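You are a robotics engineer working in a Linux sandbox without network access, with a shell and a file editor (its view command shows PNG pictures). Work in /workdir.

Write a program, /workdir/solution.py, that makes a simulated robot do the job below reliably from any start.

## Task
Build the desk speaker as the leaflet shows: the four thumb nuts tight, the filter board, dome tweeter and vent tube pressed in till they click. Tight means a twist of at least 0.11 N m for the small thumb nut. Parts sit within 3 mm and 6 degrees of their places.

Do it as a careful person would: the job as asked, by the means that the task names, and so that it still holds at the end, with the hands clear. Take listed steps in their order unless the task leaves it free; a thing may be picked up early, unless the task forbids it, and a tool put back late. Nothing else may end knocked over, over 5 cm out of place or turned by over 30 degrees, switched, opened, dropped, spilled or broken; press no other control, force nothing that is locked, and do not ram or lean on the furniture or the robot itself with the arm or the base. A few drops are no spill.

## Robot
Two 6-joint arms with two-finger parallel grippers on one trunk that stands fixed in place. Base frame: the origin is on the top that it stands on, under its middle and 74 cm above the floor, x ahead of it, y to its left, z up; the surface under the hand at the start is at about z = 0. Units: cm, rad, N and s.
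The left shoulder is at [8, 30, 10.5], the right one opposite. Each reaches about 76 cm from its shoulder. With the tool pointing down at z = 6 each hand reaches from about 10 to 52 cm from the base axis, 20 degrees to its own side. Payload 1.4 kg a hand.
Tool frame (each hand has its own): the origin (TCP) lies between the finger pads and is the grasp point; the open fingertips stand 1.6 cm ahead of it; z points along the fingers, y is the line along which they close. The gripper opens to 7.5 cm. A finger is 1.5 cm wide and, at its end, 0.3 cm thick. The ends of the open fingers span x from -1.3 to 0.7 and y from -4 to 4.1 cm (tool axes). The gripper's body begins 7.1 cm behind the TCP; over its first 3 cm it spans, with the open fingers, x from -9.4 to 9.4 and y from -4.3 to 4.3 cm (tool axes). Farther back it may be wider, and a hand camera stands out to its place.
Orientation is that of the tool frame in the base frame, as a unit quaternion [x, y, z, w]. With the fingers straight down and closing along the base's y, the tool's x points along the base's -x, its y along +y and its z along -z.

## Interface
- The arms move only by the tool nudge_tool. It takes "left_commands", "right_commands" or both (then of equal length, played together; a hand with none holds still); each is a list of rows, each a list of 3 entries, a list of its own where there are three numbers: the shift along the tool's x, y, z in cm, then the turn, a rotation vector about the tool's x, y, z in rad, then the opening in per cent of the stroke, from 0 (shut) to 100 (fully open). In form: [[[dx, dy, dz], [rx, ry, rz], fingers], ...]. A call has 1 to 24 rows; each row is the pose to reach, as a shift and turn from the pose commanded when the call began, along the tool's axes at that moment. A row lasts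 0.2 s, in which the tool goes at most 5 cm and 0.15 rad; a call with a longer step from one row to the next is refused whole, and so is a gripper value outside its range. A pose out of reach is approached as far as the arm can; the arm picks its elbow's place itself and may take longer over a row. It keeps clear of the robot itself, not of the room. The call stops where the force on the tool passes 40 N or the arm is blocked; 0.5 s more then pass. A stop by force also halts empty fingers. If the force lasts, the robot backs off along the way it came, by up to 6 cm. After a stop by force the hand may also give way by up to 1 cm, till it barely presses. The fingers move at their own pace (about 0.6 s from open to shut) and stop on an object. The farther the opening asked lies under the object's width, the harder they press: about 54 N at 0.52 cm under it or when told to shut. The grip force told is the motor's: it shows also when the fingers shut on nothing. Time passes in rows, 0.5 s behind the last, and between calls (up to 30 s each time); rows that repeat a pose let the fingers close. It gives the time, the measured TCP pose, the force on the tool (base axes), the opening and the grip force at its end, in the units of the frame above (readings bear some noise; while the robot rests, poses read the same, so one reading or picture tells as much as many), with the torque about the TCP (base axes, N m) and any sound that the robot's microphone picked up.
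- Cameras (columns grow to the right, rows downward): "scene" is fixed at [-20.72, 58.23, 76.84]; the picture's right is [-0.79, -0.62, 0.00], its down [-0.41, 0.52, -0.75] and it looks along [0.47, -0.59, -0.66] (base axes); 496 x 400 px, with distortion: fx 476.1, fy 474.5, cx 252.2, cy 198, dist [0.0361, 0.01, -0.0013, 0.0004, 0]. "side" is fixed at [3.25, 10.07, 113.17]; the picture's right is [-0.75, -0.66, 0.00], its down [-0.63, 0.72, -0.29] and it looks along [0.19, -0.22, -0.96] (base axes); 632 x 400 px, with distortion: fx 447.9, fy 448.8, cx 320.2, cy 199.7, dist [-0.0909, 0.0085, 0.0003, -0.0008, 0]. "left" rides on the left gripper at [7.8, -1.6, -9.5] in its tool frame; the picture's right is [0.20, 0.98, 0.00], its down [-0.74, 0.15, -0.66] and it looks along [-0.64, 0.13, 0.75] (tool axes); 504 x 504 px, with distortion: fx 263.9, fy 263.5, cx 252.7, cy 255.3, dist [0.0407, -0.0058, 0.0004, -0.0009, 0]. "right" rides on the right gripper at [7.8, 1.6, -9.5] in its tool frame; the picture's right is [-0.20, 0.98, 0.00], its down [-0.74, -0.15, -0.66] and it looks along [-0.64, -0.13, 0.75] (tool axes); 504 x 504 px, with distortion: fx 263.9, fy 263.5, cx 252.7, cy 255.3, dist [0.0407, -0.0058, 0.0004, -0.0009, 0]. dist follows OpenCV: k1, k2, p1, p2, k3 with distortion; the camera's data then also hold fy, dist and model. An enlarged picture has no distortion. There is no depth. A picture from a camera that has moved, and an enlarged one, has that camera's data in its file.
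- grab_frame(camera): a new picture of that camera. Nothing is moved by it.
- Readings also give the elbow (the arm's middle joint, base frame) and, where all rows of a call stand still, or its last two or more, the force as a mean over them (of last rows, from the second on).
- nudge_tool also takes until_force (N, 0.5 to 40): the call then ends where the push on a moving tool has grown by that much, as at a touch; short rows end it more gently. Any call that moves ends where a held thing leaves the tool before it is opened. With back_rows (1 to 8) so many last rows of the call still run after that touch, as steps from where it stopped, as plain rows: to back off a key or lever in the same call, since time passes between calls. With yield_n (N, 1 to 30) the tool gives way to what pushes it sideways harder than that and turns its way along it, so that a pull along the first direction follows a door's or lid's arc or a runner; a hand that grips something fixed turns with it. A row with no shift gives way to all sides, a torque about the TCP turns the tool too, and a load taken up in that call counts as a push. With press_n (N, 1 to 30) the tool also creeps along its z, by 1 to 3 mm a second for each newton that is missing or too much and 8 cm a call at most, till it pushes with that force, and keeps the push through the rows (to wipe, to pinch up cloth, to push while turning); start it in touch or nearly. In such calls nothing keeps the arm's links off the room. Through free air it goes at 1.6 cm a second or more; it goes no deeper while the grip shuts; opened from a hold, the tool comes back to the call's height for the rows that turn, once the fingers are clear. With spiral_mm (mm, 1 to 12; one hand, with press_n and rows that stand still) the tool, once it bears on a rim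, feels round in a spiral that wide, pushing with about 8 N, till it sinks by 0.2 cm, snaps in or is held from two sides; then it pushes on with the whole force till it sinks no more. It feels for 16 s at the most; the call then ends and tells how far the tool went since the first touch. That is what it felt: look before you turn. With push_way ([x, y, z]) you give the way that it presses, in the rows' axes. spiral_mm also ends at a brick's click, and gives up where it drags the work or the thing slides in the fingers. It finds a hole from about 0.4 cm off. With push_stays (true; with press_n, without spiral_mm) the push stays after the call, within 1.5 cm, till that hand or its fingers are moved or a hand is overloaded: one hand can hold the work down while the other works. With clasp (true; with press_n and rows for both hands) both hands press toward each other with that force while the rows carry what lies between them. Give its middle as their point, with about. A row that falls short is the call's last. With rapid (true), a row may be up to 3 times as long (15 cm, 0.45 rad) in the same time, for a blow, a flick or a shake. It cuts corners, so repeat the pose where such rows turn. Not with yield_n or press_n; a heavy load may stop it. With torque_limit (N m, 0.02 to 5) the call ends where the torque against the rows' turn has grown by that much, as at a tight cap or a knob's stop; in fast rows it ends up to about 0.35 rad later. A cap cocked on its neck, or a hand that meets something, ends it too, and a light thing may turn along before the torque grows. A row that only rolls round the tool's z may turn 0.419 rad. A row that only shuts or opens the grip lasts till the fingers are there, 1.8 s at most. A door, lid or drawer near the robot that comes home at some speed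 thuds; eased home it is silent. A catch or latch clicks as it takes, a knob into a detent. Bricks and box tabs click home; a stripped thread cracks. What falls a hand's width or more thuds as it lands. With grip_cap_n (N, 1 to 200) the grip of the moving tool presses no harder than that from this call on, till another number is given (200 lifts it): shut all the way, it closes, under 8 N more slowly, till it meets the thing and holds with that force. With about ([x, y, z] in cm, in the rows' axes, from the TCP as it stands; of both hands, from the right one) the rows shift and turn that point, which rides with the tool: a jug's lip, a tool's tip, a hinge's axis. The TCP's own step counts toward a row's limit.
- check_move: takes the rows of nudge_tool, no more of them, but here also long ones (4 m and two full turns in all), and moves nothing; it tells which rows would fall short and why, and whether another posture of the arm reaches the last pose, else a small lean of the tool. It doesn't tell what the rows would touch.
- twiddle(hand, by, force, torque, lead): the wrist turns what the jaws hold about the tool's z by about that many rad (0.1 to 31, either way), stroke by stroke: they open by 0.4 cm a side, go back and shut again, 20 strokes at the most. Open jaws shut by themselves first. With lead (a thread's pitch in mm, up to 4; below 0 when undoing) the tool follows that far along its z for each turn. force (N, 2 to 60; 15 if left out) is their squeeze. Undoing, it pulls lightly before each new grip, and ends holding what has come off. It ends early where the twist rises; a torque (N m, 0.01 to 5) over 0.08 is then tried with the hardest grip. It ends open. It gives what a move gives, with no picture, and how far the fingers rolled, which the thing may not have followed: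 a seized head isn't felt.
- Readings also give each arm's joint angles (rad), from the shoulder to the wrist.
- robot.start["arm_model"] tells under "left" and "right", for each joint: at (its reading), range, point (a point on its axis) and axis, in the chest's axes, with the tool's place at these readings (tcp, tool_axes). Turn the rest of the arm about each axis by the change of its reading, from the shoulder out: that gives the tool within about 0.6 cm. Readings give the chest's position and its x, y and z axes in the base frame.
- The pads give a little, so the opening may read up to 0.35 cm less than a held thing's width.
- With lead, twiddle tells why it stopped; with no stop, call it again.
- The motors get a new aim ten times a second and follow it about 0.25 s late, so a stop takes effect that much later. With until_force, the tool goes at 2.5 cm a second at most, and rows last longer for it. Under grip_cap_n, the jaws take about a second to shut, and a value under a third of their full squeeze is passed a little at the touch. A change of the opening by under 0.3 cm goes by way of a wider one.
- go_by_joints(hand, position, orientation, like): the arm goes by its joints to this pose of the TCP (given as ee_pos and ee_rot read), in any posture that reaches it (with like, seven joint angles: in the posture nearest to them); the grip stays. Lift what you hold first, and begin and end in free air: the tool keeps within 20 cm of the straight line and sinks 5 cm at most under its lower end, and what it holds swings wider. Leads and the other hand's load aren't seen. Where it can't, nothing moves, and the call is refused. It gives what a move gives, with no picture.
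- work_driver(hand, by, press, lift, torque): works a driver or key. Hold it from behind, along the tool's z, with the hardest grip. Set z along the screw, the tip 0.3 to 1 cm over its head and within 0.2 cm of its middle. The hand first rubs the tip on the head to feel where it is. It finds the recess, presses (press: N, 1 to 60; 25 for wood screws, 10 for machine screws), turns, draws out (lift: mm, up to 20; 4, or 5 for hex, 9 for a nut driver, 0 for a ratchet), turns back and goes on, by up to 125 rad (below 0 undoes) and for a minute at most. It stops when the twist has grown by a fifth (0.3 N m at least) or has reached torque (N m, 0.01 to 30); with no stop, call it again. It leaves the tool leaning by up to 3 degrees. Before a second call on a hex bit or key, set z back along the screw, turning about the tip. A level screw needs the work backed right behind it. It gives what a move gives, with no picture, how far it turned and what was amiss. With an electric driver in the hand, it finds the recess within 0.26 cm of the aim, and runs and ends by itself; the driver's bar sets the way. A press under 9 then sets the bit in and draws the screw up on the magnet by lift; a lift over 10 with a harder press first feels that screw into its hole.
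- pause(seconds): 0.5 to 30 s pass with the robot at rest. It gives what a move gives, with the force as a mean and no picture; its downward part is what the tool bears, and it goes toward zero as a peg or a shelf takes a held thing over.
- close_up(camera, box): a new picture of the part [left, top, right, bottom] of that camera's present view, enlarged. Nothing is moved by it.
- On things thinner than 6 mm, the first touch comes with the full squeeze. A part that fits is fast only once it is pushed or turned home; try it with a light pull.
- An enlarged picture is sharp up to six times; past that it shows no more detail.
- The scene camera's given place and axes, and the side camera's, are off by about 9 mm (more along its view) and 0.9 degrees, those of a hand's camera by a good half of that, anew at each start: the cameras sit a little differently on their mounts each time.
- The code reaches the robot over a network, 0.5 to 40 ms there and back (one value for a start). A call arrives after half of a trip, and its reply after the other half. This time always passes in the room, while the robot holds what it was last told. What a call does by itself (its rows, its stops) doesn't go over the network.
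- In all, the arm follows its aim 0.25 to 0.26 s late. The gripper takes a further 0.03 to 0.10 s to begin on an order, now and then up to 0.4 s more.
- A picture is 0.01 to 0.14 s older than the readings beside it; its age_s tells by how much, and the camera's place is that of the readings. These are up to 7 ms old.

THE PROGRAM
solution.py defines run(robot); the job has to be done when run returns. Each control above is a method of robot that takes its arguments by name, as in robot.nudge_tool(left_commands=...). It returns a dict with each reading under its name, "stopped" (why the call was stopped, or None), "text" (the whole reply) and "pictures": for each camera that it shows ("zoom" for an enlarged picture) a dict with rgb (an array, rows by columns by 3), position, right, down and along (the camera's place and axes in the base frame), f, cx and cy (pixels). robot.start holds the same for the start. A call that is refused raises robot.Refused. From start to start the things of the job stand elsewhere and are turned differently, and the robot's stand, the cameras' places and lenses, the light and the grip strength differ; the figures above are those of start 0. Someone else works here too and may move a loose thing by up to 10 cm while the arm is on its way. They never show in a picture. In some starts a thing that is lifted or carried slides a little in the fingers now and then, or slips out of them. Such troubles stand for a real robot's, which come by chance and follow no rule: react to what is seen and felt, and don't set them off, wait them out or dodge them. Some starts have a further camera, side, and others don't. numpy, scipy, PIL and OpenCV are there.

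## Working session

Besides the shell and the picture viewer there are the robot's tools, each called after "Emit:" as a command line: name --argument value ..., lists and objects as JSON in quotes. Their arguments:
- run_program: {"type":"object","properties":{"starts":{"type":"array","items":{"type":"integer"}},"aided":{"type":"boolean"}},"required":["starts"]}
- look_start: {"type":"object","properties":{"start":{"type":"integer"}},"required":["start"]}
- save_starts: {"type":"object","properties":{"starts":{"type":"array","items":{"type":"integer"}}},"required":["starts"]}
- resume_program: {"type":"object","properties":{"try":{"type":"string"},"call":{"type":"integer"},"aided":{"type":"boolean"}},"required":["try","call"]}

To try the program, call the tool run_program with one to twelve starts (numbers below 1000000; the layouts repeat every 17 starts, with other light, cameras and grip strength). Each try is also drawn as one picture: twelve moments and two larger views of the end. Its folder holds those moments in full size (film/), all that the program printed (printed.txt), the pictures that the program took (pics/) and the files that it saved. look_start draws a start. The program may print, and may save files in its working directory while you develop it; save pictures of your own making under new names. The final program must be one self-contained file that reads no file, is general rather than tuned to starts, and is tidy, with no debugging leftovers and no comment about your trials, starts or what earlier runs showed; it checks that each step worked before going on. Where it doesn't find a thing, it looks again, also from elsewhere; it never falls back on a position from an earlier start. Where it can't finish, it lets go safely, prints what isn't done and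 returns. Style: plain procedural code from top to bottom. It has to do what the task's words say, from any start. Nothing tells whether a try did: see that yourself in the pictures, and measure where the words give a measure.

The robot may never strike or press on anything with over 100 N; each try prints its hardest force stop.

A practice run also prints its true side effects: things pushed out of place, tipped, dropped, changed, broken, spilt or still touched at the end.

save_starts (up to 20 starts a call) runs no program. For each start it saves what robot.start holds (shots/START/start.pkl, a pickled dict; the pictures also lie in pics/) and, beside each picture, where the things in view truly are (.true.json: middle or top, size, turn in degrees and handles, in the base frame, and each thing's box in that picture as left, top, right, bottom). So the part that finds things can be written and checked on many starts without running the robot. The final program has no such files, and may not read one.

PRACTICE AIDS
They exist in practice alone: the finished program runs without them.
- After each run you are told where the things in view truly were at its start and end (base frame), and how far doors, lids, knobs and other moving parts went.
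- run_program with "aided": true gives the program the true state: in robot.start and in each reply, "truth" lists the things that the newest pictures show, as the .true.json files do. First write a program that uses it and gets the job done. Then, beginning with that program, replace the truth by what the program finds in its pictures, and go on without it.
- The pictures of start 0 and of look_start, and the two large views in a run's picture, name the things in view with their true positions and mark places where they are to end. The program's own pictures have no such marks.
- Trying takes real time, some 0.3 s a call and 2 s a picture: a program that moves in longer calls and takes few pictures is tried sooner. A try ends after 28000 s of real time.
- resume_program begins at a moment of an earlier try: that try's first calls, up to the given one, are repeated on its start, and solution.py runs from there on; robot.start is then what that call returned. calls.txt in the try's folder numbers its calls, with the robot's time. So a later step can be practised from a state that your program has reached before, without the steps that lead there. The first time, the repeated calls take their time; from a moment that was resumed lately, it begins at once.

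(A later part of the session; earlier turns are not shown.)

```bash
cd /workdir; cat src/5see.py src/6move.py
```

```text
# ---------------------------------------------------------------- looking at things and finding them

PARTS = ["cabinet", "baffle", "holder", "driver", "brace", "ring", "tweeter", "tube", "board"] + ["nut"] * 4 + ["dowel"] * 4
# The colour that gives a thing away: its name, the size of the patch and how high that lies.
MARKS = {"cabinet": ("oak", 12, 4), "baffle": ("oak", 11, 2), "holder": ("pale", 8, 1.8), "driver": ("yellow", 5, 4), "brace": ("ply", 4, 1),
         "ring": ("grey", 4, 2), "tweeter": ("black", 4, 2.3), "tube": ("slate", 3, 3), "board": ("blue", 1.8, 2), "nut": ("brass", 1.5, 1),
         "dowel": ("walnut", 0.8, 1.5)}
# How often a thing looks the same in one turn about its z; 0 for round things.
SYMMETRY = {"cabinet": 1, "baffle": 1, "holder": 1, "driver": 4, "brace": 2, "board": 1, "ring": 0, "tweeter": 0, "tube": 0, "nut": 0, "dowel": 0}
GRID_X, GRID_Y = np.arange(-25.0, 100), np.arange(-85.0, 100)
CELLS = np.stack(np.meshgrid(GRID_X, GRID_Y, [0.0], indexing="ij"), -1).reshape(-1, 3)


def known(*states):
    return [thing for thing in W["things"] if thing["state"] in (states or ("loose", "held", "fitted"))]


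def one(kind):
    return next(thing for thing in W["things"] if thing["kind"] == kind)


def limbs(hand):
    frames = chain(hand, W[hand]["q"] + W["x"][W[hand]["states"][OFFSET]])
    return list(zip(LIMBS, frames[[0, 2, 3, 4, 5]]))


def scene_of(view, skip=None):
    back = inv(where(view["camera"]))
    bodies = [(SHAPES["mat"], np.eye(4)), (MAST, np.eye(4))] + limbs("left") + limbs("right")
    bodies += [(thing["shape"], where(thing)) for thing in [W["left"], W["right"]] + known() if thing is not skip]
    return [(body, back @ T) for body, T in bodies]


def develop(name, picture):
    """Takes out a picture's distortion and colour cast; the green mat is the reference."""
    camera, rgb = W["cameras"][name], picture["rgb"]
    focal, centre = np.array([picture["f"], picture.get("fy", picture["f"])]), np.array([picture["cx"], picture["cy"]])
    if picture.get("dist") is not None:
        K = np.array([[focal[0], 0, centre[0]], [0, focal[1], centre[1]], [0, 0, 1]])
        maps = cv2.initUndistortRectifyMap(K, np.array(picture["dist"], float), None, K, rgb.shape[1::-1], cv2.CV_32FC1)
        rgb = cv2.remap(rgb, *maps, cv2.INTER_LINEAR, borderMode=cv2.BORDER_REPLICATE)
    smooth = cv2.GaussianBlur(rgb.astype(np.float32), (0, 0), 0.7)
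    image = tones(smooth)
    green = image[(np.abs(image[..., 1] + 0.205) < 0.11) & (np.abs(image[..., 2] + 0.18) < 0.1)]
    weight = len(green) / image[..., 0].size * min(1, 264 / focal[0]) ** 2
    if len(green) > 200:
        camera["balance"] += (np.median(green, 0) - COLOURS["mat"][0] - camera["balance"]) * weight / (weight + camera["trust"])
        camera["trust"] = min(1.0, camera["trust"] + weight)
    return dict(camera=camera, smooth=smooth, image=(image - camera["balance"]).astype(np.float32), balance=camera["balance"].copy(),
                pic=DEV["pics"],  #DEV
                focal=focal, centre=centre, size=np.array(rgb.shape[1::-1]), maps={})


def snap(name, points=None):
    """A new picture from a camera, enlarged round these points of the base frame if there are any."""
    if points is None:
        return develop(name, call("grab_frame", camera=name)["pictures"][name])
    camera = W["cameras"][name]
    uv, size = project(camera, apply(inv(where(camera)), points)), camera["size"]
    half = np.clip(np.ptp(uv, axis=0).max() / 2 + 12, 45, size.min() / 2 - 1)
    middle = np.clip((uv.min(0) + uv.max(0)) / 2, half, size - half - 1)
    return develop(name, call("close_up", camera=name, box=np.r_[middle - half, middle + half].tolist())["pictures"]["zoom"])


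def around(thing, margin):
    """Corners of a box round a thing."""
    points = apply(where(thing), thing["shape"]["points"])
    return np.stack(np.meshgrid(*np.c_[points.min(0) - margin, points.max(0) + margin]), -1).reshape(-1, 3)


def sight(view, thing, least=0.4):
    """Fits a thing where it is expected. True if it is there, False if it plainly isn't, None if the picture can't tell."""
    body, others = thing["shape"], scene_of(view, thing)
    T, _, cov = relative(view["camera"], thing)
    part, pixels, match = agreement(view, body, T, others)
    if pixels < 40 or part < 0.25 and pixels < 5000:
        return None
    blur, best = blur_of(view, body, T, cov), (0, T, None, 0)
    for attempt in range(3 if blur > 4 else 2):
        start = search(view, body, T, 2 * cov, others) if blur > 4 or attempt else T
        fitted, information, share = refine(view, body, start, T, cov, others)
        change, colours = untwist(inv(T) @ fitted), agreement(view, body, fitted, others)[2]
        if change @ np.linalg.solve(cov, change) < 45 and colours > 0.5 and share > best[0]:
            best = share, fitted, information, colours
        if best[0] > least + (0.25 if blur > 8 else 0.1):
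            break
    note_fit(view, thing, T, best, part, pixels, match, blur, cov, others)  #DEV
    if best[0] > least:
        fuse(view["camera"], thing, *best[1:3])
        return True
    return False if match < 0.35 and part > 0.6 and pixels > 80 else None


def resting(T, sideways, yaw, kind):
    """Covariance, in a thing's own axes, of a thing that rests on the bench."""
    height, lean = (0.6, 0.05) if kind == "baffle" else (0.02, 0.002)
    A = adjoint(pose(T[:3, :3].T))
    return A @ np.diag(np.square([sideways, sideways, height, lean, lean, yaw])) @ A.T


def ways_to_rest(kind):
    return [at(0, 0, 0.8 if kind == "baffle" else 0)]


def unexplained(view):
    """Mask of the pixels in which nothing known stands before the bench."""
    columns, rows = (np.arange(1.5, n, 4) for n in view["size"])
    which = cast(scene_of(view), rays_of(view, np.stack(np.meshgrid(columns, rows), -1).reshape(-1, 2)))[2]
    return cv2.resize((which == 0).reshape(len(rows), -1).astype(np.float32), tuple(view["size"].tolist()))


def spots_of(view, kind, free):
    """Places on the bench where the picture shows a patch of the thing's colour."""
    colour, size, height = MARKS[kind]
    step, camera = size / 4, where(view["camera"])
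    grid = np.stack(np.meshgrid(np.arange(-18, 92, step), np.arange(-75, 90, step), [height], indexing="ij"), -1)[:, :, 0]
    seen = apply(inv(camera), grid)
    uv = project(view, seen)
    sharp = (seen[..., 2] > 4) & (view["focal"][0] * size > (4 if size < 2 else 14) * seen[..., 2]) & (camera[2, 3] > 0.25 * seen[..., 2])
    patch = np.minimum(1, 3 * lookup(colour_map(view, colour) * (colour_map(view, "mat") < 0.15) * free, uv)) * sharp
    mat = cv2.blur(lookup(colour_map(view, "mat"), uv), (13, 13))
    score, spots = (cv2.blur(patch, (4, 4)) - 0.8 * cv2.blur(patch, (13, 13))) * (mat > 0.08), []
    while len(spots) < 6 and score.max() > 0.22:
        i, j = np.unravel_index(score.argmax(), score.shape)
        spots.append(grid[i, j])
        score[np.linalg.norm(grid - grid[i, j], axis=2) < max(1.1 * size, 2.5)] = 0
    return spots


def discover(view, thing, spot):
    """Tries whether a missing thing lies at a spot, in each way and turn."""
    kind, body, others = thing["kind"], thing["shape"], scene_of(view)
    back, size, trials = inv(where(view["camera"])), MARKS[kind][1], []
    steps = np.linspace(-1, 1, 15) * max(0.6 * size, 1.6)
    shifts = np.stack(np.meshgrid(steps, steps, [0.0]), -1).reshape(-1, 3)
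    reach = max(2, min(0.6, body["radius"] / 6) * view["focal"][0] / apply(back, spot)[2])
    for rest in ways_to_rest(kind):
        folds = SYMMETRY[kind] if abs(rest[2, 2]) > 0.99 else 1
        for yaw in np.arange(0, 2 * np.pi / folds - 0.01, np.pi / 10) if folds else [0]:
            T = at(spot[0], spot[1], 0, yaw) @ rest
            scores = colour_scores(view, body, back @ T, others, np.c_[shifts @ T[:3, :3], 0 * shifts], reach)
            trials.append((scores.max(), at(*shifts[scores.argmax()]) @ T))
    best = (0, None, None)
    for score, T in sorted(trials, key=lambda trial: -trial[0])[:3]:
        put(thing, None, T, resting(T, max(0.1 * size, 0.35), 0.15, kind))
        expected, _, cov = relative(view["camera"], thing)
        start = search(view, body, expected, resting(T, max(0.1 * size, 0.35), 0.15, kind) + 0.05 * cov, others)
        fitted, information, share = refine(view, body, start, expected, cov, others)
        part, pixels, match = agreement(view, body, fitted, others)
        note("try", view["camera"]["name"], kind, T[:2, 3], f"score {score:.2f} share {share:.2f} part {part:.2f} px {pixels:.0f} match {match:.2f}")  #DEV
        change = untwist(inv(expected) @ fitted)
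        if part > 0.55 and pixels > 50 and match > 0.75 and share > best[0] and change @ np.linalg.solve(cov, change) < 30:
            best = share, fitted, information
    if best[0] < 0.5:
        return False
    T = inv(back) @ best[1]
    rest = max(ways_to_rest(kind), key=lambda way: way[2, :3] @ T[2, :3])
    T = upright(T @ inv(rest), 0) @ rest
    for other in known():
        if other["kind"] == kind and np.linalg.norm(where(other)[:3, 3] - T[:3, 3]) < 1 + 3 * doubt(view["camera"], other):
            return False
    put(thing, None, T, resting(T, 6, 0.5, kind))
    fuse(view["camera"], thing, *refine(view, body, best[1], *relative(view["camera"], thing)[::2], others)[:2])
    thing["state"] = "loose"
    note_found(thing)  #DEV
    if kind == "holder" and one("brace")["state"] == "missing":
        thing["shape"], one("brace")["state"] = SHAPES["empty holder"], "loose"
        put(one("brace"), thing, at(0, 0, 0.6), [0.06, 0.4, 0.05, 0.003, 0.02, 0.01])
    return True


def lose(thing):
    note("lost", thing["kind"], where(thing)[:3, 3])  #DEV
    W["unseen"] = np.maximum(W["unseen"], np.where(np.linalg.norm(CELLS - where(thing)[:3, 3], axis=1) < 14, 6, 0.3))
    thing["state"] = "missing"


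def doubt(viewer, thing):
    """By how many cm a thing may be off, as seen from a camera or hand."""
    return np.sqrt(np.trace(relative(viewer, thing)[2][:3, :3]))


def observe(view, kinds=PARTS):
    """Checks the loose things in a picture, looks for the missing ones and notes what it shows of the bench."""
    for thing in known("loose"):
        unsure = doubt(view["camera"], thing)
        if thing["kind"] in kinds and unsure < 0.7 * thing["shape"]["radius"] and sight(view, thing, 0.45) is False and unsure < 1:
            lose(thing)
    free, back = unexplained(view), inv(where(view["camera"]))
    for kind in dict.fromkeys(thing["kind"] for thing in known("missing") if thing["kind"] in kinds):
        if kind == "brace" and one("holder")["state"] == "missing":
            continue
        for spot in spots_of(view, kind, free):
            thing = next((thing for thing in known("missing") if thing["kind"] == kind), None)
            if thing and lookup(free, project(view, apply(back, spot))[None, None]) > 0.3 and discover(view, thing, spot):
                free = unexplained(view)
    note_bench(view, free)


def note_bench(view, free):
    """Keeps where a picture shows the mat and where something white, as the wall and the leaflet are."""
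    image, camera = view["image"], dict(view["camera"])
    if camera["on"] is not None:
        camera["on"] = dict(hand=camera["name"], q=camera["on"]["q"])
    white = ((image[..., 0] > 0.15) & (np.abs(image[..., 1]) < 0.09) & (np.abs(image[..., 2]) < 0.13)).astype(np.float32)
    mat = (cv2.blur((colour_map(view, "mat") > 0.08).astype(np.float32), (5, 5)) > 0.85).astype(np.float32)
    masks = np.dstack([mat, cv2.blur(white, (15, 15)) > 0.4, free > 0.9]).astype(np.uint8)
    W["views"] = W["views"][:30] + [dict(camera=camera, masks=masks, focal=view["focal"], centre=view["centre"])]
    seen = apply(inv(where(camera)), CELLS)
    scale = view["focal"][0] / np.linalg.norm(seen, axis=1) * (seen[:, 2] > 1) * in_view(view, project(view, seen), 0)
    if camera["on"] is not None:
        W["unseen"] *= 1 - np.interp(scale, (2, 6), (0, 1)) * np.where(masks_at(W["views"][-1], seen)[:, 2], 0.8, 0.3)
    map_bench()


def masks_at(view, seen):
    return lookup(view["masks"], project(view, seen)[None])[0] * (seen[:, 2:] > 1)


def map_bench():
    """Works out which cells are bare mat, and how high the white obstacles can be."""
    votes, height = np.zeros((len(CELLS), 3)), np.full(len(CELLS), 45.0)
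    for view in W["views"]:
        back = inv(where(view["camera"]))
        masks = masks_at(view, apply(back, CELLS))
        votes += masks * masks[:, 2:]
        for z in (2, 4, 7, 10, 14, 18, 24, 30):
            height = np.where(masks_at(view, apply(back, CELLS + (0, 0, z)))[:, 0], np.minimum(height, z), height)
    grid = (len(GRID_X), len(GRID_Y))
    W["bare"] = votes[:, 0] > 0.3 * votes[:, 2]
    white = ((votes[:, 1] > 0.45 * votes[:, 2]) & ~W["bare"]).astype(np.uint8).reshape(grid)
    white = cv2.morphologyEx(cv2.morphologyEx(white, cv2.MORPH_OPEN, np.ones((3, 3))), cv2.MORPH_CLOSE, np.ones((15, 15)))
    tall = cv2.morphologyEx((white * (~W["bare"] * height).reshape(grid)).astype(np.float32), cv2.MORPH_OPEN, np.ones((5, 5)))
    W["tall"] = cv2.dilate(tall, np.ones((11, 11)))
    W["to tall"] = cv2.distanceTransform((tall < 5).astype(np.uint8), cv2.DIST_L2, 5) - 0.5
    W["sighted"] = votes[:, 2] > 0
# ---------------------------------------------------------------- moving without hitting anything

STROKE = 7.5
SHAKE = np.array([0.014, 0.02, -0.018, 0.018, 0.014, 0.014])
# Lift of the forearm and fold of the arm, in rad, that a path may take to get over things.
DETOURS = [(0, 0), (0.1, 0.06), (0.2, 0.12), (0.1, 0.3), (0.35, 0.2), (0.25, 0.45), (0.55, 0.35), (0.4, 0.7), (0.75, 0.6)]


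def call(name, **arguments):
    reply = getattr(W["robot"], name)(**arguments)
    if "left_ee_pos" in reply:
        read_arms(reply)
    note_call(name, arguments, reply)  #DEV
    return reply


def hand_points(hand, gap):
    """Points on the fingers, the gripper's body and its camera, each with the room that it needs."""
    points, sections = [], np.array(FINGER)
    for z in (1.6, 1.1, 0.5, -0.2, -0.9, -1.8, -2.8, -3.9, -5.1, -6.6):
        back, inner, outer = (np.interp(-z, -sections[:, 0], column) for column in sections.T[1:])
        points += [(x, k * (gap / 2 + y), z, 0.17 - 0.06 * z) for x in np.linspace(0.68, back, 2 + int(0.7 - back))
                   for y in (inner, outer) for k in SIDES]
    points += [(x, y, z, 0.8) for x in np.linspace(-9.4, 5, 8) for y in (-4.2, -1.4, 1.4, 4.2) for z in (-7.1, -12) if x < 0 or abs(y) < 2 or z < -8]
    housing = apply(camera_mount(hand), [(x, y, z) for x in (-2.2, 0, 2.2) for y in (-2.2, 0, 2.2) for z in (0, -2.5)])
    return np.vstack([points, np.c_[housing, np.full(len(housing), 0.8)]])


def edge_points(body, T, room):
    """Points along the edges of a body, thinned out, each with the room that it needs."""
    a, b = body["points"][body["ends"][:, 0]], body["points"][body["ends"][:, 1]]
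    points = np.vstack([a + (b - a) * share for share in np.linspace(0, 1, 16)])
    points = points[np.unique(np.round(points / min(1.5, body["radius"] / 3)), axis=0, return_index=True)[1]]
    return np.c_[apply(T, points), np.full(len(points), room)]


def arm_points(frames):
    """Balls along the upper arm, the forearm and the wrist."""
    balls = [(2, (0, 0, 15)), (3, (0, 0, 0)), (3, (4, 0, 6)), (3, (14, 0, 6)), (4, (0, 0, 0)), (5, (0, 0, 0)), (6, (0, 0, -4))]
    return np.array([(*apply(frames[k], point), 5.0) for k, point in balls])


def obstacles(hand, skip=None, arms=True):
    """What a hand has to keep clear of; without arms, the other arm is taken to be out of the way."""
    other = HANDS[hand == "left"]
    bodies = [(MAST, np.eye(4)), limbs(hand)[0]] + (limbs(other) + [(W[other]["shape"], where(W[other]))] if arms else limbs(other)[:1])
    return bodies + [(thing["shape"], where(thing)) for thing in known() if thing is not skip and thing is not W[hand]["load"]]


def on_grid(field, points):
    cell = np.clip(np.round(points[:, :2] - CELLS[0, :2]).astype(int), 0, (len(GRID_X) - 1, len(GRID_Y) - 1))
    return field.reshape(len(GRID_X), -1)[cell[:, 0], cell[:, 1]]


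def distances(points, bodies, limit=7.0):
    """From each point to the nearest body or tall obstacle."""
    nearest = np.minimum(limit, np.maximum(on_grid(W["to tall"], points), points[:, 2] - on_grid(W["tall"], points)))
    for body, T in bodies:
        local = (points[:, :3] - T[:3, 3]) @ T[:3, :3]
        near = np.nonzero(np.linalg.norm(local - body["middle"], axis=1) < body["radius"] + limit)[0]
        if len(near):
            d = local[near].astype(np.float32) @ body["planes"][:, :3].T + np.where(body["lids"], -1e3, body["planes"][:, 3])
            d = np.maximum.reduceat(d, body["starts"], axis=1)
            for h in np.nonzero(body["hole"])[0]:
                d[:, :h] = np.maximum(d[:, :h], -d[:, h:h + 1])
            nearest[near] = np.minimum(nearest[near], d[:, ~body["hole"]].min(1))
    return nearest


def clearance(hand, qs, points, bodies, tools=None, floors=0.0):
    """For each posture, how much more room than it needs the arm has; points ride with the tool."""
    chains = [chain(hand, q + W["x"][W[hand]["states"][OFFSET]]) for q in qs]
    tools = [frames[-1] for frames in chains] if tools is None else tools
    riding = np.vstack([np.c_[apply(T, points[:, :3]), points[:, 3]] for T in tools])
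    balls = np.vstack([arm_points(frames) for frames in chains])
    rooms = [(distances(p, bodies, limit) - p[:, 3]).reshape(len(qs), -1).min(1) for p, limit in ((riding, 3.0), (balls, 7.0))]
    return np.min(rooms + [(p[:, 2] - p[:, 3]).reshape(len(qs), -1).min(1) - floors for p in (riding, balls)], 0)


def riding_points(hand):
    arm = W[hand]
    points = hand_points(hand, max(arm["gap"], arm["opening"]))
    return np.vstack([points, edge_points(arm["load"]["shape"], relative(arm, arm["load"])[0], 0.2)]) if arm["load"] else points


def route(hand, goal):
    """A clear path of joint readings from where the arm is to a goal, or None."""
    start, points, bodies = W[hand]["q"], riding_points(hand), obstacles(hand)
    ends = np.minimum(1.0, clearance(hand, [start, goal], points, bodies)) - 0.15
    lows = [max(0, apply(where(dict(hand=hand, q=q)), points[:, :3])[:, 2].min() - 2.5) for q in (start, goal)]
    detours = [np.array([0, -fold, fold - lift, lift * 0.8, 0, 0]) for lift, fold in DETOURS]
    pairs = [(d, d) for d in detours] + [pair for d in detours[2:] for pair in ((d, detours[0]), (detours[0], d))]
    pairs += [detours[k] + W["rng"].normal(0, 0.25, (2, 6)) for k in W["rng"].integers(2, len(detours), 40)]
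    for first, second in pairs:
        corners = np.clip([start, start + first, goal + second, goal], np.minimum(LOW + 0.03, start), np.maximum(HIGH - 0.03, start))
        marks = np.r_[0, np.cumsum(np.abs(np.diff(corners, axis=0)) @ (45, 45, 35, 22, 18, 12) + 1e-3)]
        along = np.linspace(0, marks[-1], 3 + int(marks[-1] / 2.5))
        path = np.array([np.interp(along, marks, column) for column in corners.T]).T
        needed = np.minimum(1.0, np.minimum(ends[0] + 0.12 * along, ends[1] + 0.12 * (marks[-1] - along)))
        floors = np.minimum(4.0, np.minimum(lows[0] + 0.15 * along, lows[1] + 0.15 * (marks[-1] - along)))
        if all(np.all(clearance(hand, path[k::4], points, bodies, None, floors[k::4]) >= needed[k::4]) for k in (2, 0, 1, 3) if k < len(path)):
            return path
    return None


def nudge(hand, poses, **options):
    """One call that commands the tool, as the arm reads it, through these poses."""
    arm = W[hand]
    back, fingers = inv(arm["aimed"]), min(100.0, 100 * arm["opening"] / STROKE)
    rows = [[step[:3].tolist(), step[3:].tolist(), fingers] for step in (untwist(back @ T) for T in poses)]
    reply = call("nudge_tool", **{hand + "_commands": rows}, **options)
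    arm["aimed"] = chain(hand, arm["q"])[-1] if reply["stopped"] else poses[-1]
    return reply


def follow(hand, path):
    """Runs along a path, easing in and out. False if the arm was stopped."""
    tools = [chain(hand, q)[-1] for q in path]
    pace = (3.4, 0.11) if W[hand]["load"] else (4.2, 0.125)
    steps = [untwist(inv(a) @ b) for a, b in zip(tools, tools[1:])]
    marks = np.r_[0, np.cumsum([max(np.linalg.norm(s[:3]) / pace[0], np.linalg.norm(s[3:]) / pace[1], 1e-6) for s in steps])]
    for part in np.array_split(np.linspace(0, marks[-1], 601), 1 + int(marks[-1] / 21.5)):
        count = 3 + int(part[-1] - part[0])
        speed = np.minimum(1, np.minimum(np.arange(count) + 1, count - np.arange(count)) / 2)
        along = part[0] + (part[-1] - part[0]) * np.cumsum(speed) / speed.sum()
        qs = np.array([np.interp(along, marks, column) for column in path.T]).T
        if nudge(hand, [chain(hand, q)[-1] for q in qs])["stopped"]:
            return False
    return True


def travel(hand, goal):
    """Takes the arm through free air to these joint readings."""
    if np.abs(goal - W[hand]["q"]).max() < 0.01:
        return True
    path = route(hand, goal)
    note("travel", hand, goal, "no route" if path is None else len(path))  #DEV
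    return path is not None and follow(hand, path)


def line(hand, T, step, most=24):
    """Poses on the straight way to where the tool really is at T, so many cm apart."""
    start = W[hand]["aimed"]
    way = untwist(inv(start) @ chain(hand, readings_for(hand, T))[-1])
    count = min(most, 1 + int(max(np.linalg.norm(way[:3]) / step, np.linalg.norm(way[3:]) / 0.06)))
    return [start @ twist(way * (k + 1) / count) for k in range(count)]


def shift(hand, T, step=1.2, **options):
    return nudge(hand, line(hand, T, step), **options)


def land(hand, T, step=1.2):
    """Goes to a pose in free air and shakes off the joints' friction there; what is left over is the arm's sag."""
    q = readings_for(hand, T)
    nudge(hand, line(hand, T, step, 14) + [chain(hand, q + SHAKE * share)[-1] for share in (1, -0.9, 0.75, -0.6, 0.45, -0.3, 0.15, 0)])
    W[hand]["aimed"] = chain(hand, W[hand]["q"])[-1]


def rise(hand, height, step=1.2):
    """Lifts the tool straight up, as far as the arm's reach allows."""
    T = where(W[hand])
    while height > 0.3 and joint_room(readings_for(hand, at(0, 0, height) @ T)) < 0:
        height -= 0.3
    return shift(hand, at(0, 0, height) @ T, step)


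def set_fingers(hand, opening, **options):
    W[hand]["opening"] = min(opening, STROKE)
    return nudge(hand, [W[hand]["aimed"]] * 2, **options)


def posture(hand, turn, reach, height, tilt, roll=0.0):
    """Joint readings for the tool at a turn about the shoulder, a reach from it and a height, tilted outward."""
    T = at(*BASE[hand][:2], 0, turn) @ pose(ry(-tilt) @ rz(roll) @ DOWN, (reach, 0, height))
    return joint_angles(hand, T) - W["x"][W[hand]["states"][OFFSET]]


def park(hand):
    """Lifts an arm out of the other's way."""
    outward = 1 if hand == "left" else -1
    for turn, reach in ((0.7, 30), (0.35, 30), (0, 30), (0, 36), (-0.2, 36), (-0.5, 36)):
        q = posture(hand, outward * turn, reach, 26, 0.6)
        if clearance(hand, [q], riding_points(hand), obstacles(hand))[0] > 1.5 and travel(hand, q):
            return


def use(hand):
    """Clears the way for a hand."""
    if W["working"] not in (None, hand):
        park(W["working"])
    W["working"] = hand
```

```bash
cd /workdir; cat src/7survey.py src/8plan.py src/9hold.py src/9job.py
```

```text
# ---------------------------------------------------------------- getting to know the arms and the bench

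LANDMARKS = ("cabinet", "baffle", "holder", "driver")
# Reach, height, tilt and roll of the tool when its camera scans the bench.
LOOKOUTS = [(30, 22, 0.4, 0), (24, 15, 0.05, 0), (36, 24, 0.5, 0), (46, 21, 0.55, 0), (17, 14, 0, 0)]
LOOKOUTS += [(reach, height, tilt, k * roll) for reach, height, tilt, roll in ((30, 15, 0.08, 1.9), (40, 18, 0.25, 1.3), (32, 20, 0.3, 0.9)) for k in SIDES]


def lookouts(hand, worth, points, done):
    """Clear postures for looking, best first by the worth of the points that come into view."""
    lens, found = dict(focal=264.0, centre=252.0), []
    for turn in np.arange(-1.8, 1.81, 0.3):
        for lookout in LOOKOUTS:
            q = posture(hand, turn, *lookout)
            if joint_room(q) > 0.03 and all(np.abs(q - other).max() > 0.5 for other in done):
                seen = apply(inv(where(dict(W["cameras"][hand], on=dict(hand=hand, q=q)))), points)
                u, v = project(lens, seen).T
                shown = (seen[:, 2] > 5) & (u > 20) & (u < 484) & (v > 20) & (v < np.interp(np.abs(u - 270), (60, 110, 190), (330, 250, 310)))
                gain = worth[shown] @ np.interp(264 / np.linalg.norm(seen[shown], axis=1), (2.5, 6), (0, 1))
                found.append((gain / (1 + 0.08 * np.abs(q - W[hand]["q"]).sum()), q))
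    body, bodies = riding_points(hand), obstacles(hand, arms=False)
    for gain, q in sorted(found, key=lambda entry: -entry[0]):
        under = apply(chain(hand, q)[-1], body[:, :3])
        if on_grid(W["sighted"] | (np.abs(CELLS[:, 1]) < 36) & (CELLS[:, 0] < 45), under).mean() > 0.6 and clearance(hand, [q], body, bodies)[0] > 1.8:
            yield gain, q


def scan(hand, worth, points, done):
    """Goes to the best lookout that can be reached and takes in what is seen from there."""
    use(hand)
    for gain, q in islice(lookouts(hand, worth, points, done), 12):
        if gain > 0.5 and travel(hand, q):
            note("scan", hand, gain)  #DEV
            done.append(q)
            observe(snap(hand))
            return True
    return False


def find_fingers(hand):
    """Learns how the camera sits on its mount from the fingers in its picture."""
    for opening in (7.4, 2.5):
        set_fingers(hand, opening)
        tips = [(x, y * (opening / 2 + 1.5), z) for x, z in ((0.7, 3), (0.7, -4), (-4, -3)) for y in SIDES]
        sight(snap(hand, apply(where(W[hand]), tips)), W[hand], 0.3)


def calibrate():
    """Finds the big things, and learns each arm's faults by looking at them from several postures."""
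    for name in W["cameras"]:
        if name not in HANDS:
            observe(develop(name, W["robot"].start["pictures"][name]), LANDMARKS)
    for hand in HANDS:
        note_bench(*(lambda view: (view, unexplained(view)))(develop(hand, W["robot"].start["pictures"][hand])))
    for hand in HANDS:
        travel(hand, posture(hand, 0, 28, 14, 0.05))
        find_fingers(hand)
        park(hand)
    for hand in HANDS:
        done = []
        for _ in range(3):
            marks = [thing for thing in known("loose") if thing["kind"] in LANDMARKS]
            points = np.vstack([around(thing, 0) for thing in marks] or [CELLS[::50]])
            scan(hand, np.ones(len(points)), points, done)


def survey(wanted, scans=16):
    """Scans the bench where it has been seen least, until wanted() holds."""
    apart = np.array([np.linalg.norm(CELLS - BASE[hand], axis=1) for hand in HANDS])
    done = {hand: [] for hand in HANDS}
    for _ in range(scans):
        if wanted():
            break
        near_mat = cv2.dilate(W["bare"].reshape(len(GRID_X), -1).astype(np.uint8), np.ones((7, 7))).ravel() > 0
        worth = W["unseen"] * (apart.min(0) < 80) * (apart.min(0) > 14) * np.where(near_mat, 1, 0.25 * ~W["sighted"]) * (W["to tall"].ravel() > 0)
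        offers = [(gain * (1.3 if hand == W["working"] else 1), hand) for hand in HANDS
                  for gain, _ in islice(lookouts(hand, 5 * worth[::5], CELLS[::5], done[hand]), 1)]
        if not offers or not scan(max(offers)[1], 5 * worth[::5], CELLS[::5], done[max(offers)[1]]):
            break
    return wanted()
# ---------------------------------------------------------------- choosing a hand and a grip

# Grips on an upright part: x, y and height of the fingertips, turn of the closing line from the part's y, width, opening.
GRIPS = {
    "board": [(0, 0.105, 0.9, 0, 4.79, 6.0), (0, 1.1, 0.9, np.pi / 2, 2.8, 3.9), (0, -1.6, 0.9, np.pi / 2, 2.78, 3.9)],
    "ring": [(0, 0, 0.7, 0, 5.4, 6.6)],
    "brace": [(0, 0, 4.0, np.pi / 2, 0.9, 2.4)],
    "dowel": [(0, 0, 1.9, 0, 0.78, 2.4)],
    "baffle": [(1.93, 1.63, 0.1, 1.816, 5.37, 6.9), (2.0, -2.08, 0.1, 1.266, 5.76, 7.3), (6.2, -0.45, 0.1, 0, 2.86, 4.4),
               (-4.6, 5.52, 0.1, 0, 2.96, 4.4), (-4.6, -5.52, 0.1, 0, 2.96, 4.4)],
    "driver": [(0, 0, 3.9, 0, 2.24, 3.4)],
    "nut": [(0, 0, 0.45, 0, 1.77, 3.0)],
    "tube": [(0, 0, 3.7, 0, 4.0, 5.2)],
    "tweeter": [(0, 0, 1.9, 0, 5.2, 6.4)],
}
TILTS = np.radians([0, 8, 16, 24, 32, 40, 48, 56, 64, -8, -16, -24, -32])
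TURNS = 24


def grip_pose(grip, tilt, turn):
    """The tool's pose in the part's frame; it is tilted about its closing line, the camera's side down."""
    x, y, z, yaw = grip[:4]
    edge = np.clip(0.75 * tilt, -0.3, 0.55)
    z += max((0.68 - edge) * np.sin(tilt), (-0.4 - edge) * np.sin(tilt))
    return at(x, y, z, yaw + turn * 2 * np.pi / TURNS) @ pose(ry(-tilt) @ DOWN) @ at(-edge, 0, -1.6)


def grips_of(kind):
    """All ways to hold a part, as (grip, tilt, turn)."""
    turns = range(TURNS) if kind == "driver" or not SYMMETRY[kind] else (0, TURNS // 2)
    return [(grip, tilt, turn) for grip in GRIPS[kind] for tilt in TILTS for turn in turns]


def rough_readings(hand, T):
    return joint_angles(hand, T) - W["x"][W[hand]["states"][OFFSET]]


def strain(hand, tools):
    """How awkward it is for an arm to take these poses; None where it can't."""
    total = 0
    for T in tools:
        q = rough_readings(hand, T)
        if joint_room(q) < 0.035:
            return None
        rooms = np.minimum(q - LOW, HIGH - q)
        total += np.sum(0.03 / rooms) + 0.15 * abs(q[5]) + 0.3 * abs(q[4] - np.pi / 2)
    return total / len(tools)


def backed(thing, T):
    """The tool drawn back from a grip until the fingertips are well above the thing."""
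    rise = apply(where(thing), thing["shape"]["points"])[:, 2].max() + 1.5 - apply(T, (0, 0, 1.6))[2]
    return at(0, 0, 0.5 * rise) @ T @ at(0, 0, 0.5 * rise / T[2, 2])


def is_clear(hand, tools, opening, bodies):
    return clearance(hand, [rough_readings(hand, T) for T in tools], hand_points(hand, opening), bodies, tools).min() > 0


def choose(thing, start, goal, height, upright_tool=False):
    """The easiest way for one hand to take a thing from a pose and lower it from a height to a goal, or None."""
    kind, offers, checked = thing["kind"], [], {}
    there = dict(thing, on=None, T=start @ inv(twist(W["x"][thing["slot"]])))
    step = TURNS // SYMMETRY[kind] if SYMMETRY[kind] else 1
    for hand in HANDS:
        ends = {}
        for way in grips_of(kind):
            G = grip_pose(*way)
            if (start @ G)[2, 2] < -0.3 and not (upright_tool and way[1]):
                ends[way, 0] = [start @ G, backed(there, start @ G)]
            if (goal @ G)[2, 2] < -0.3:
                ends[way, 1] = [goal @ G, at(0, 0, height) @ goal @ G]
        costs = {key: strain(hand, tools) for key, tools in ends.items()}
        for ((grip, tilt, turn), end), cost in costs.items():
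            for other in range(turn % step, TURNS, step) if end == 0 and cost is not None else ():
                keys = ((grip, tilt, turn), 0), ((grip, tilt, other), 1)
                if costs.get(keys[1]) is not None:
                    total = cost + costs[keys[1]] + 1.5 * abs(tilt) + 0.4 * GRIPS[kind].index(grip) + 0.2 * (hand != W["working"])
                    offers.append((total, hand, [(key, ends[key]) for key in keys]))
    around_it = {hand: obstacles(hand, thing, arms=False) for hand in HANDS}
    for total, hand, legs in sorted(offers, key=lambda offer: offer[0]):
        for ((grip, _, _), end), (low, high) in legs:
            key = hand, legs[end][0]
            if key not in checked:
                tools = [low @ twist(untwist(inv(low) @ high) * share) for share in (0, 0.25, 0.6, 1)]
                checked[key] = is_clear(hand, tools, grip[5] - 0.4 * end, around_it[hand] + [(thing["shape"], start)] * (1 - end))
            if not checked[key]:
                break
        else:
            G = grip_pose(*legs[0][0][0])
            return dict(hand=hand, grip=G, width=grip[4], opening=grip[5], goal=legs[1][1][0] @ inv(G), cost=total, way=legs[0][0][0])
    return None


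def free_spots(thing):
    """Bare places on the mat with room for a thing, the handiest first."""
    radius = np.linalg.norm(thing["shape"]["points"][:, :2], axis=1).max()
    radius = 7.5 if thing["kind"] == "baffle" else radius
    bare = cv2.morphologyEx(W["bare"].reshape(len(GRID_X), -1).astype(np.uint8), cv2.MORPH_CLOSE, np.ones((9, 9)))
    cells = CELLS[(cv2.distanceTransform(bare, cv2.DIST_L2, 5).ravel() > radius + 1) & np.all(CELLS[:, :2] % 3 == 0, 1)]
    room = distances(cells + (0, 0, 0.5), obstacles("left", thing, arms=False), radius + 5) - radius
    reach = np.array([np.linalg.norm(cells[:, :2] - BASE[hand][:2], axis=1) for hand in HANDS])
    own, far = (np.argmin([np.linalg.norm(where(t)[:3, 3] - BASE[hand]) for hand in HANDS]) for t in (thing, one("cabinet")))
    cost = np.maximum(np.abs(reach[own] - 32), 6) + np.maximum(np.abs(reach[far] - 32), 6) - 2 * room
    return cells[room > 2][np.argsort(cost[room > 2])]


def plan(thing, goal, height, upright_tool=False):
    """The next move toward a goal: straight there, or to a free spot from which the goal can be reached."""
    start = where(thing)
    way = choose(thing, start, goal, height, upright_tool)
    if way:
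        return dict(way, final=True)
    yaws = np.arange(0, 2 * np.pi, np.pi / 6) if thing["kind"] in ("baffle", "board", "brace") else [0]
    bodies = obstacles("left", thing, arms=False)
    stops = (at(x, y, 0, yaw) for x, y, _ in free_spots(thing)[:40] for yaw in yaws)
    for stop in islice((T for T in stops if distances(edge_points(thing["shape"], T, 0), bodies).min() > 1.2), 60):
        way = choose(thing, start, stop, 3)
        if way and choose(thing, stop, goal, height, upright_tool):
            return dict(way, final=False)
    return None
# ---------------------------------------------------------------- taking, carrying and putting down

def look(hand, *things, margin=1.0):
    """Fits things in an enlarged picture of the first one. Tells whether that one was seen."""
    view = snap(hand, around(things[0], margin))
    return [sight(view, thing) for thing in things][0]


def find_again(hand, thing):
    """Looks round for a thing that isn't where it was: first from here, then from elsewhere."""
    if thing["state"] != "missing":
        lose(thing)
    observe(snap(hand))
    return survey(lambda: thing["state"] != "missing")


def settle(hand, T, point, near, tries=3):
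    """Lands the tool at a pose, and again while a point that rides with it is farther off than that."""
    for _ in range(tries):
        land(hand, T)
        error = apply(T, point) - apply(where(W[hand]), point)
        note("settle", error, np.degrees(untwist(inv(where(W[hand])) @ T)[3:]))  #DEV
        if np.linalg.norm(error * (1, 1, 0.7)) < near:
            break


def take(thing, way):
    """Picks a thing up in the planned way. False if it has moved or the grip failed."""
    hand, arm = way["hand"], W[way["hand"]]
    use(hand)
    arm["opening"], expected = way["opening"], where(thing)
    if not travel(hand, readings_for(hand, backed(thing, where(thing) @ way["grip"]))):
        return False
    loosen(thing, resting(where(thing), 0.15, 0.03, "part"))
    if not look(hand, thing, margin=1.5):
        find_again(hand, thing)
        return False
    if np.linalg.norm(where(thing)[:3, 3] - expected[:3, 3]) > 0.5:
        shift(hand, backed(thing, where(thing) @ way["grip"]))
    land(hand, at(0, 0, 0.4) @ where(thing) @ way["grip"])
    if way["width"] < 2 or thing["kind"] == "baffle":
        look(hand, thing, margin=0.5)
    settle(hand, where(thing) @ way["grip"], (0, 0, 1.2), 0.1)
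    gap = set_fingers(hand, 0)[hand + "_finger_gap"]
    if not -0.5 < gap - way["width"] < 0.9:
        set_fingers(hand, way["opening"])
        shift(hand, backed(thing, where(thing) @ way["grip"]))
        loosen(thing, resting(where(thing), 0.5, 0.1, thing["kind"]))
        return False
    hold(hand, thing, way)
    rise(hand, 4, 1.0)
    return check_load(hand)


def hold(hand, thing, way):
    """Notes that the fingers have closed on a thing, which centres it between them and squares it to them."""
    arm = W[hand]
    off = untwist(relative(arm, thing)[0] @ way["grip"]) * (1, 0, 1, 0, 1, 0)
    A = adjoint(way["grip"])
    put(thing, arm, twist(off) @ inv(way["grip"]), A @ np.diag(np.square([0.08, 0.03, 0.08, 0.015, 0.03, 0.02])) @ A.T + 1e-6 * np.eye(6))
    thing.update(state="held", way=way)
    arm["load"] = thing


def check_load(hand, view=None):
    """Sees how the load sits in the fingers, where it may have slid. False if it is gone."""
    arm, thing = W[hand], W[hand]["load"]
    A = adjoint(inv(relative(arm, thing)[0]) @ at(0, 0, 1.2))
    if arm["gap"] > thing["way"]["width"] - 0.55:
        view = view or snap(hand, around(thing, 0.8))
        for slide, turn in ((0.03, 0.01), (0.4, 0.2)):
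            loosen(thing, A @ np.diag(np.square([slide, 0.01, slide, 0.005, turn, 0.005])) @ A.T)
            seen = sight(view, thing)
            if seen is not False and (seen or slide > 0.1):
                return True
    note("dropped", thing["kind"])  #DEV
    arm["load"] = None
    put(thing, None, where(thing), [1] * 6)
    lose(thing)
    return False


def tool_for(hand, T):
    """The tool's pose that brings its load to a pose."""
    return T @ inv(relative(W[hand], W[hand]["load"])[0])


def let_go(hand, on, T, spread, state, height):
    """Opens the fingers, notes where the load now is and lifts the hand off it."""
    thing = W[hand]["load"]
    set_fingers(hand, thing["way"]["opening"] - 0.4)
    put(thing, on, T, spread)
    thing["state"], W[hand]["load"] = state, None
    rise(hand, height)


def set_down(hand, goal):
    """Stands the load on the mat."""
    thing = W[hand]["load"]
    if not travel(hand, readings_for(hand, tool_for(hand, at(0, 0, 3) @ goal))) or not check_load(hand):
        return False
    land(hand, tool_for(hand, at(0, 0, 0.6) @ goal))
    shift(hand, tool_for(hand, at(0, 0, -0.4) @ goal), 0.25)
    shift(hand, where(W[hand]))
    T = upright(where(thing), 0)
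    let_go(hand, None, T, resting(T, 0.25, 0.05, "part"), "loose", 4)
    return True
# ---------------------------------------------------------------- the job

# The leaflet's steps: the part, what it goes on, its place there, the heights above that place from which it is
# lowered and at which the fit begins, and the force that seats it.
STEPS = [("board", "cabinet", (6.2, 0, 1.2), 7.0, 0.38, 14), ("ring", "cabinet", (-4.6, 0, 1.2), 7.0, 2.0, 8),
         ("brace", "cabinet", (1.8, 0, 1.2), 7.0, 6.0, 8),
         *[("dowel", "cabinet", (10.3 * a, 5.8 * b, 5.4), 3.0, 1.8, 6) for a, b in CORNERS],
         ("baffle", "cabinet", (0, 0, 7.2), 2.5, 1.2, 10), ("driver", "baffle", (-4.6, 0, -2.42), 5.5, 1.4, 8),
         *[("nut", "baffle", (-4.6 + 3.32 * a, 3.32 * b, 1.6), 2.2, 1.0, 4) for a, b in CORNERS],
         ("tube", "baffle", (6.2, -3.4, -2.4), 4.6, 3.6, 14), ("tweeter", "baffle", (6.2, 2.7, -0.6), 2.8, 1.8, 14)]


def look_at_work(hand, host, view):
    """Fits the speaker in a picture. Tells whether the piece that takes the next part was seen."""
    seen = [sight(view, thing) for thing in [host] + [thing for thing in known("fitted") + [one("cabinet")] if thing is not host and thing["kind"] in LANDMARKS]]
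    return seen[0]


def misfit(job):
    """Shift and turn of the part from its place."""
    return untwist(inv(job["place"]) @ relative(job["host"], job["thing"])[0])


def aim(job, height, sideways=(0, 0), lean=(0, 0)):
    """The tool's pose with the part so high over its place."""
    mouth = where(job["host"]) @ job["place"] @ at(*sideways, height)
    return tool_for(job["hand"], mouth @ twist((0, 0, 0, *lean, 0)))


def inspect(job, margin=None):
    """Looks at the part in the fingers and at where it is to go. False if the part is gone."""
    view = snap(job["hand"], None if margin is None else around(job["thing"], margin))
    look_at_work(job["hand"], job["host"], view)
    return check_load(job["hand"], view)


def wiggle(job, height, radius, lean=0.0):
    """Circles with the part pressed lightly toward a height, so that it drops into its hole as it passes."""
    poses, bearing = [], W["rng"].uniform(0, 2 * np.pi)
    for k in range(24):
        size, angle = radius * np.interp(k, (0, 8, 20, 23), (0.45, 1, 0.4, 0)), bearing + k * 2 * np.pi / 5.6
        tilt = lean * np.interp(k, (12, 21), (1, 0)) * np.array([np.cos(bearing), np.sin(bearing)])
        T = aim(job, height - 0.2 * k / 23, size * np.array([np.cos(angle), np.sin(angle)]), tilt)
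        poses.append(chain(job["hand"], readings_for(job["hand"], T))[-1])
    return nudge(job["hand"], poses)


def enter(job, entry):
    """Starts the part in its hole. False if it stays on the rim or is gone."""
    hand, depth = job["hand"], min(0.35, 0.5 * entry)
    for radius, lean in ((0.45, 0), (0.55, 0.06), (0.4, 0), (0.7, 0.08), (0.55, 0.04)):
        land(hand, aim(job, entry + 0.6))
        if not inspect(job, 1.5):
            return False
        settle(hand, aim(job, entry + 0.25), relative(W[hand], job["thing"])[0][:3, 3], 0.07)
        shift(hand, aim(job, entry - 0.75), 0.25)
        note("ENTER plain", job["thing"]["kind"], misfit(job)[:3] - (0, 0, entry), np.degrees(misfit(job)[3:]))  #DEV
        if misfit(job)[2] > entry - depth:
            wiggle(job, entry - 0.6, radius, lean)
            note("ENTER wiggle", job["thing"]["kind"], radius, lean, misfit(job)[:3] - (0, 0, entry), np.degrees(misfit(job)[3:]))  #DEV
        if misfit(job)[2] < entry - depth:
            return True
    return False


def push_home(job, force, clicks):
    """Pushes the part down until it bears, or until it clicks if it is one that does."""
    for push in (force, 1.5 * force, 2 * force):
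        reply = shift(job["hand"], aim(job, -0.3 - push / 7), 0.5, until_force=push)
        note("PUSH", job["thing"]["kind"], push, misfit(job)[:3], np.degrees(misfit(job)[3:]))  #DEV
        if not reply["stopped"]:
            shift(job["hand"], where(W[job["hand"]]))
        if "snap" in reply["text"] if clicks else misfit(job)[2] < 0.15:
            return True
    return False


def screw(job):
    hand = job["hand"]
    for _ in range(3):
        reply = call("twiddle", hand=hand, by=31, force=20, torque=0.16, lead=1.5)
        W[hand]["aimed"] = chain(hand, W[hand]["q"])[-1]
        snap(hand, around(job["thing"], 1.5))
        note("TWIDDLE", misfit(job), truth_place(job["thing"]))  #DEV
        if "twist" in reply["text"]:
            return True
    return True


def insert(hand, step, place):
    """Brings the load over its place and pushes it home."""
    kind, host, _, high, entry, force = step
    job = dict(hand=hand, thing=W[hand]["load"], host=one(host), place=place)
    if not travel(hand, readings_for(hand, aim(job, high))):
        return False
    loosen(one("cabinet"), resting(where(one("cabinet")), 0.1, 0.01, "cabinet"))
    if not inspect(job):
        return False
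    if high - entry > 2:
        land(hand, aim(job, high))
    if not enter(job, entry):
        return False
    done = screw(job) if kind == "nut" else push_home(job, force, kind in ("board", "tube", "tweeter"))
    let_go(hand, job["host"], place, [0.03, 0.03, 0.2, 0.005, 0.005, 0.01], "fitted", high)
    look(hand, job["thing"])
    note("PLACED", kind, done, misfit(job)[:3], truth_place(job["thing"]))  #DEV
    return True


def do_step(step):
    kind, host = step[0], one(step[1])
    for attempt in range(5):
        if not survey(lambda: any(thing["kind"] == kind for thing in known("loose"))):
            return False
        goal = where(host) @ at(*step[2])
        thing = min((thing for thing in known("loose") if thing["kind"] == kind), key=lambda thing: np.linalg.norm(where(thing)[:3, 3] - goal[:3, 3]))
        way = plan(thing, goal, step[3], kind == "nut")
        note("PLAN", kind, way and (way["hand"], way["way"], way["final"], way["cost"]))  #DEV
        if way is None:
            return False
        place = inv(where(host)) @ way["goal"]
        if take(thing, way):
            if not way["final"]:
                set_down(way["hand"], way["goal"])
            elif insert(way["hand"], step, place):
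                return True
            if W[way["hand"]]["load"]:
                return False
    return False


def run(robot):
    if not resumed(robot):  #DEV
      begin(robot)  #DEV
      calibrate()  #DEV
      survey(lambda: not known("missing"), 8)  #DEV
    try:  #DEV
      for k, step in enumerate(STEPS):  #DEV
        if k < W.get("step", 0) or k in DEV["skip"].get(START, ()): continue  #DEV
        checkpoint(k)  #DEV
        if k >= DEV["stop"] or not do_step(step): break  #DEV
    finally:  #DEV
      note_end()  #DEV
```

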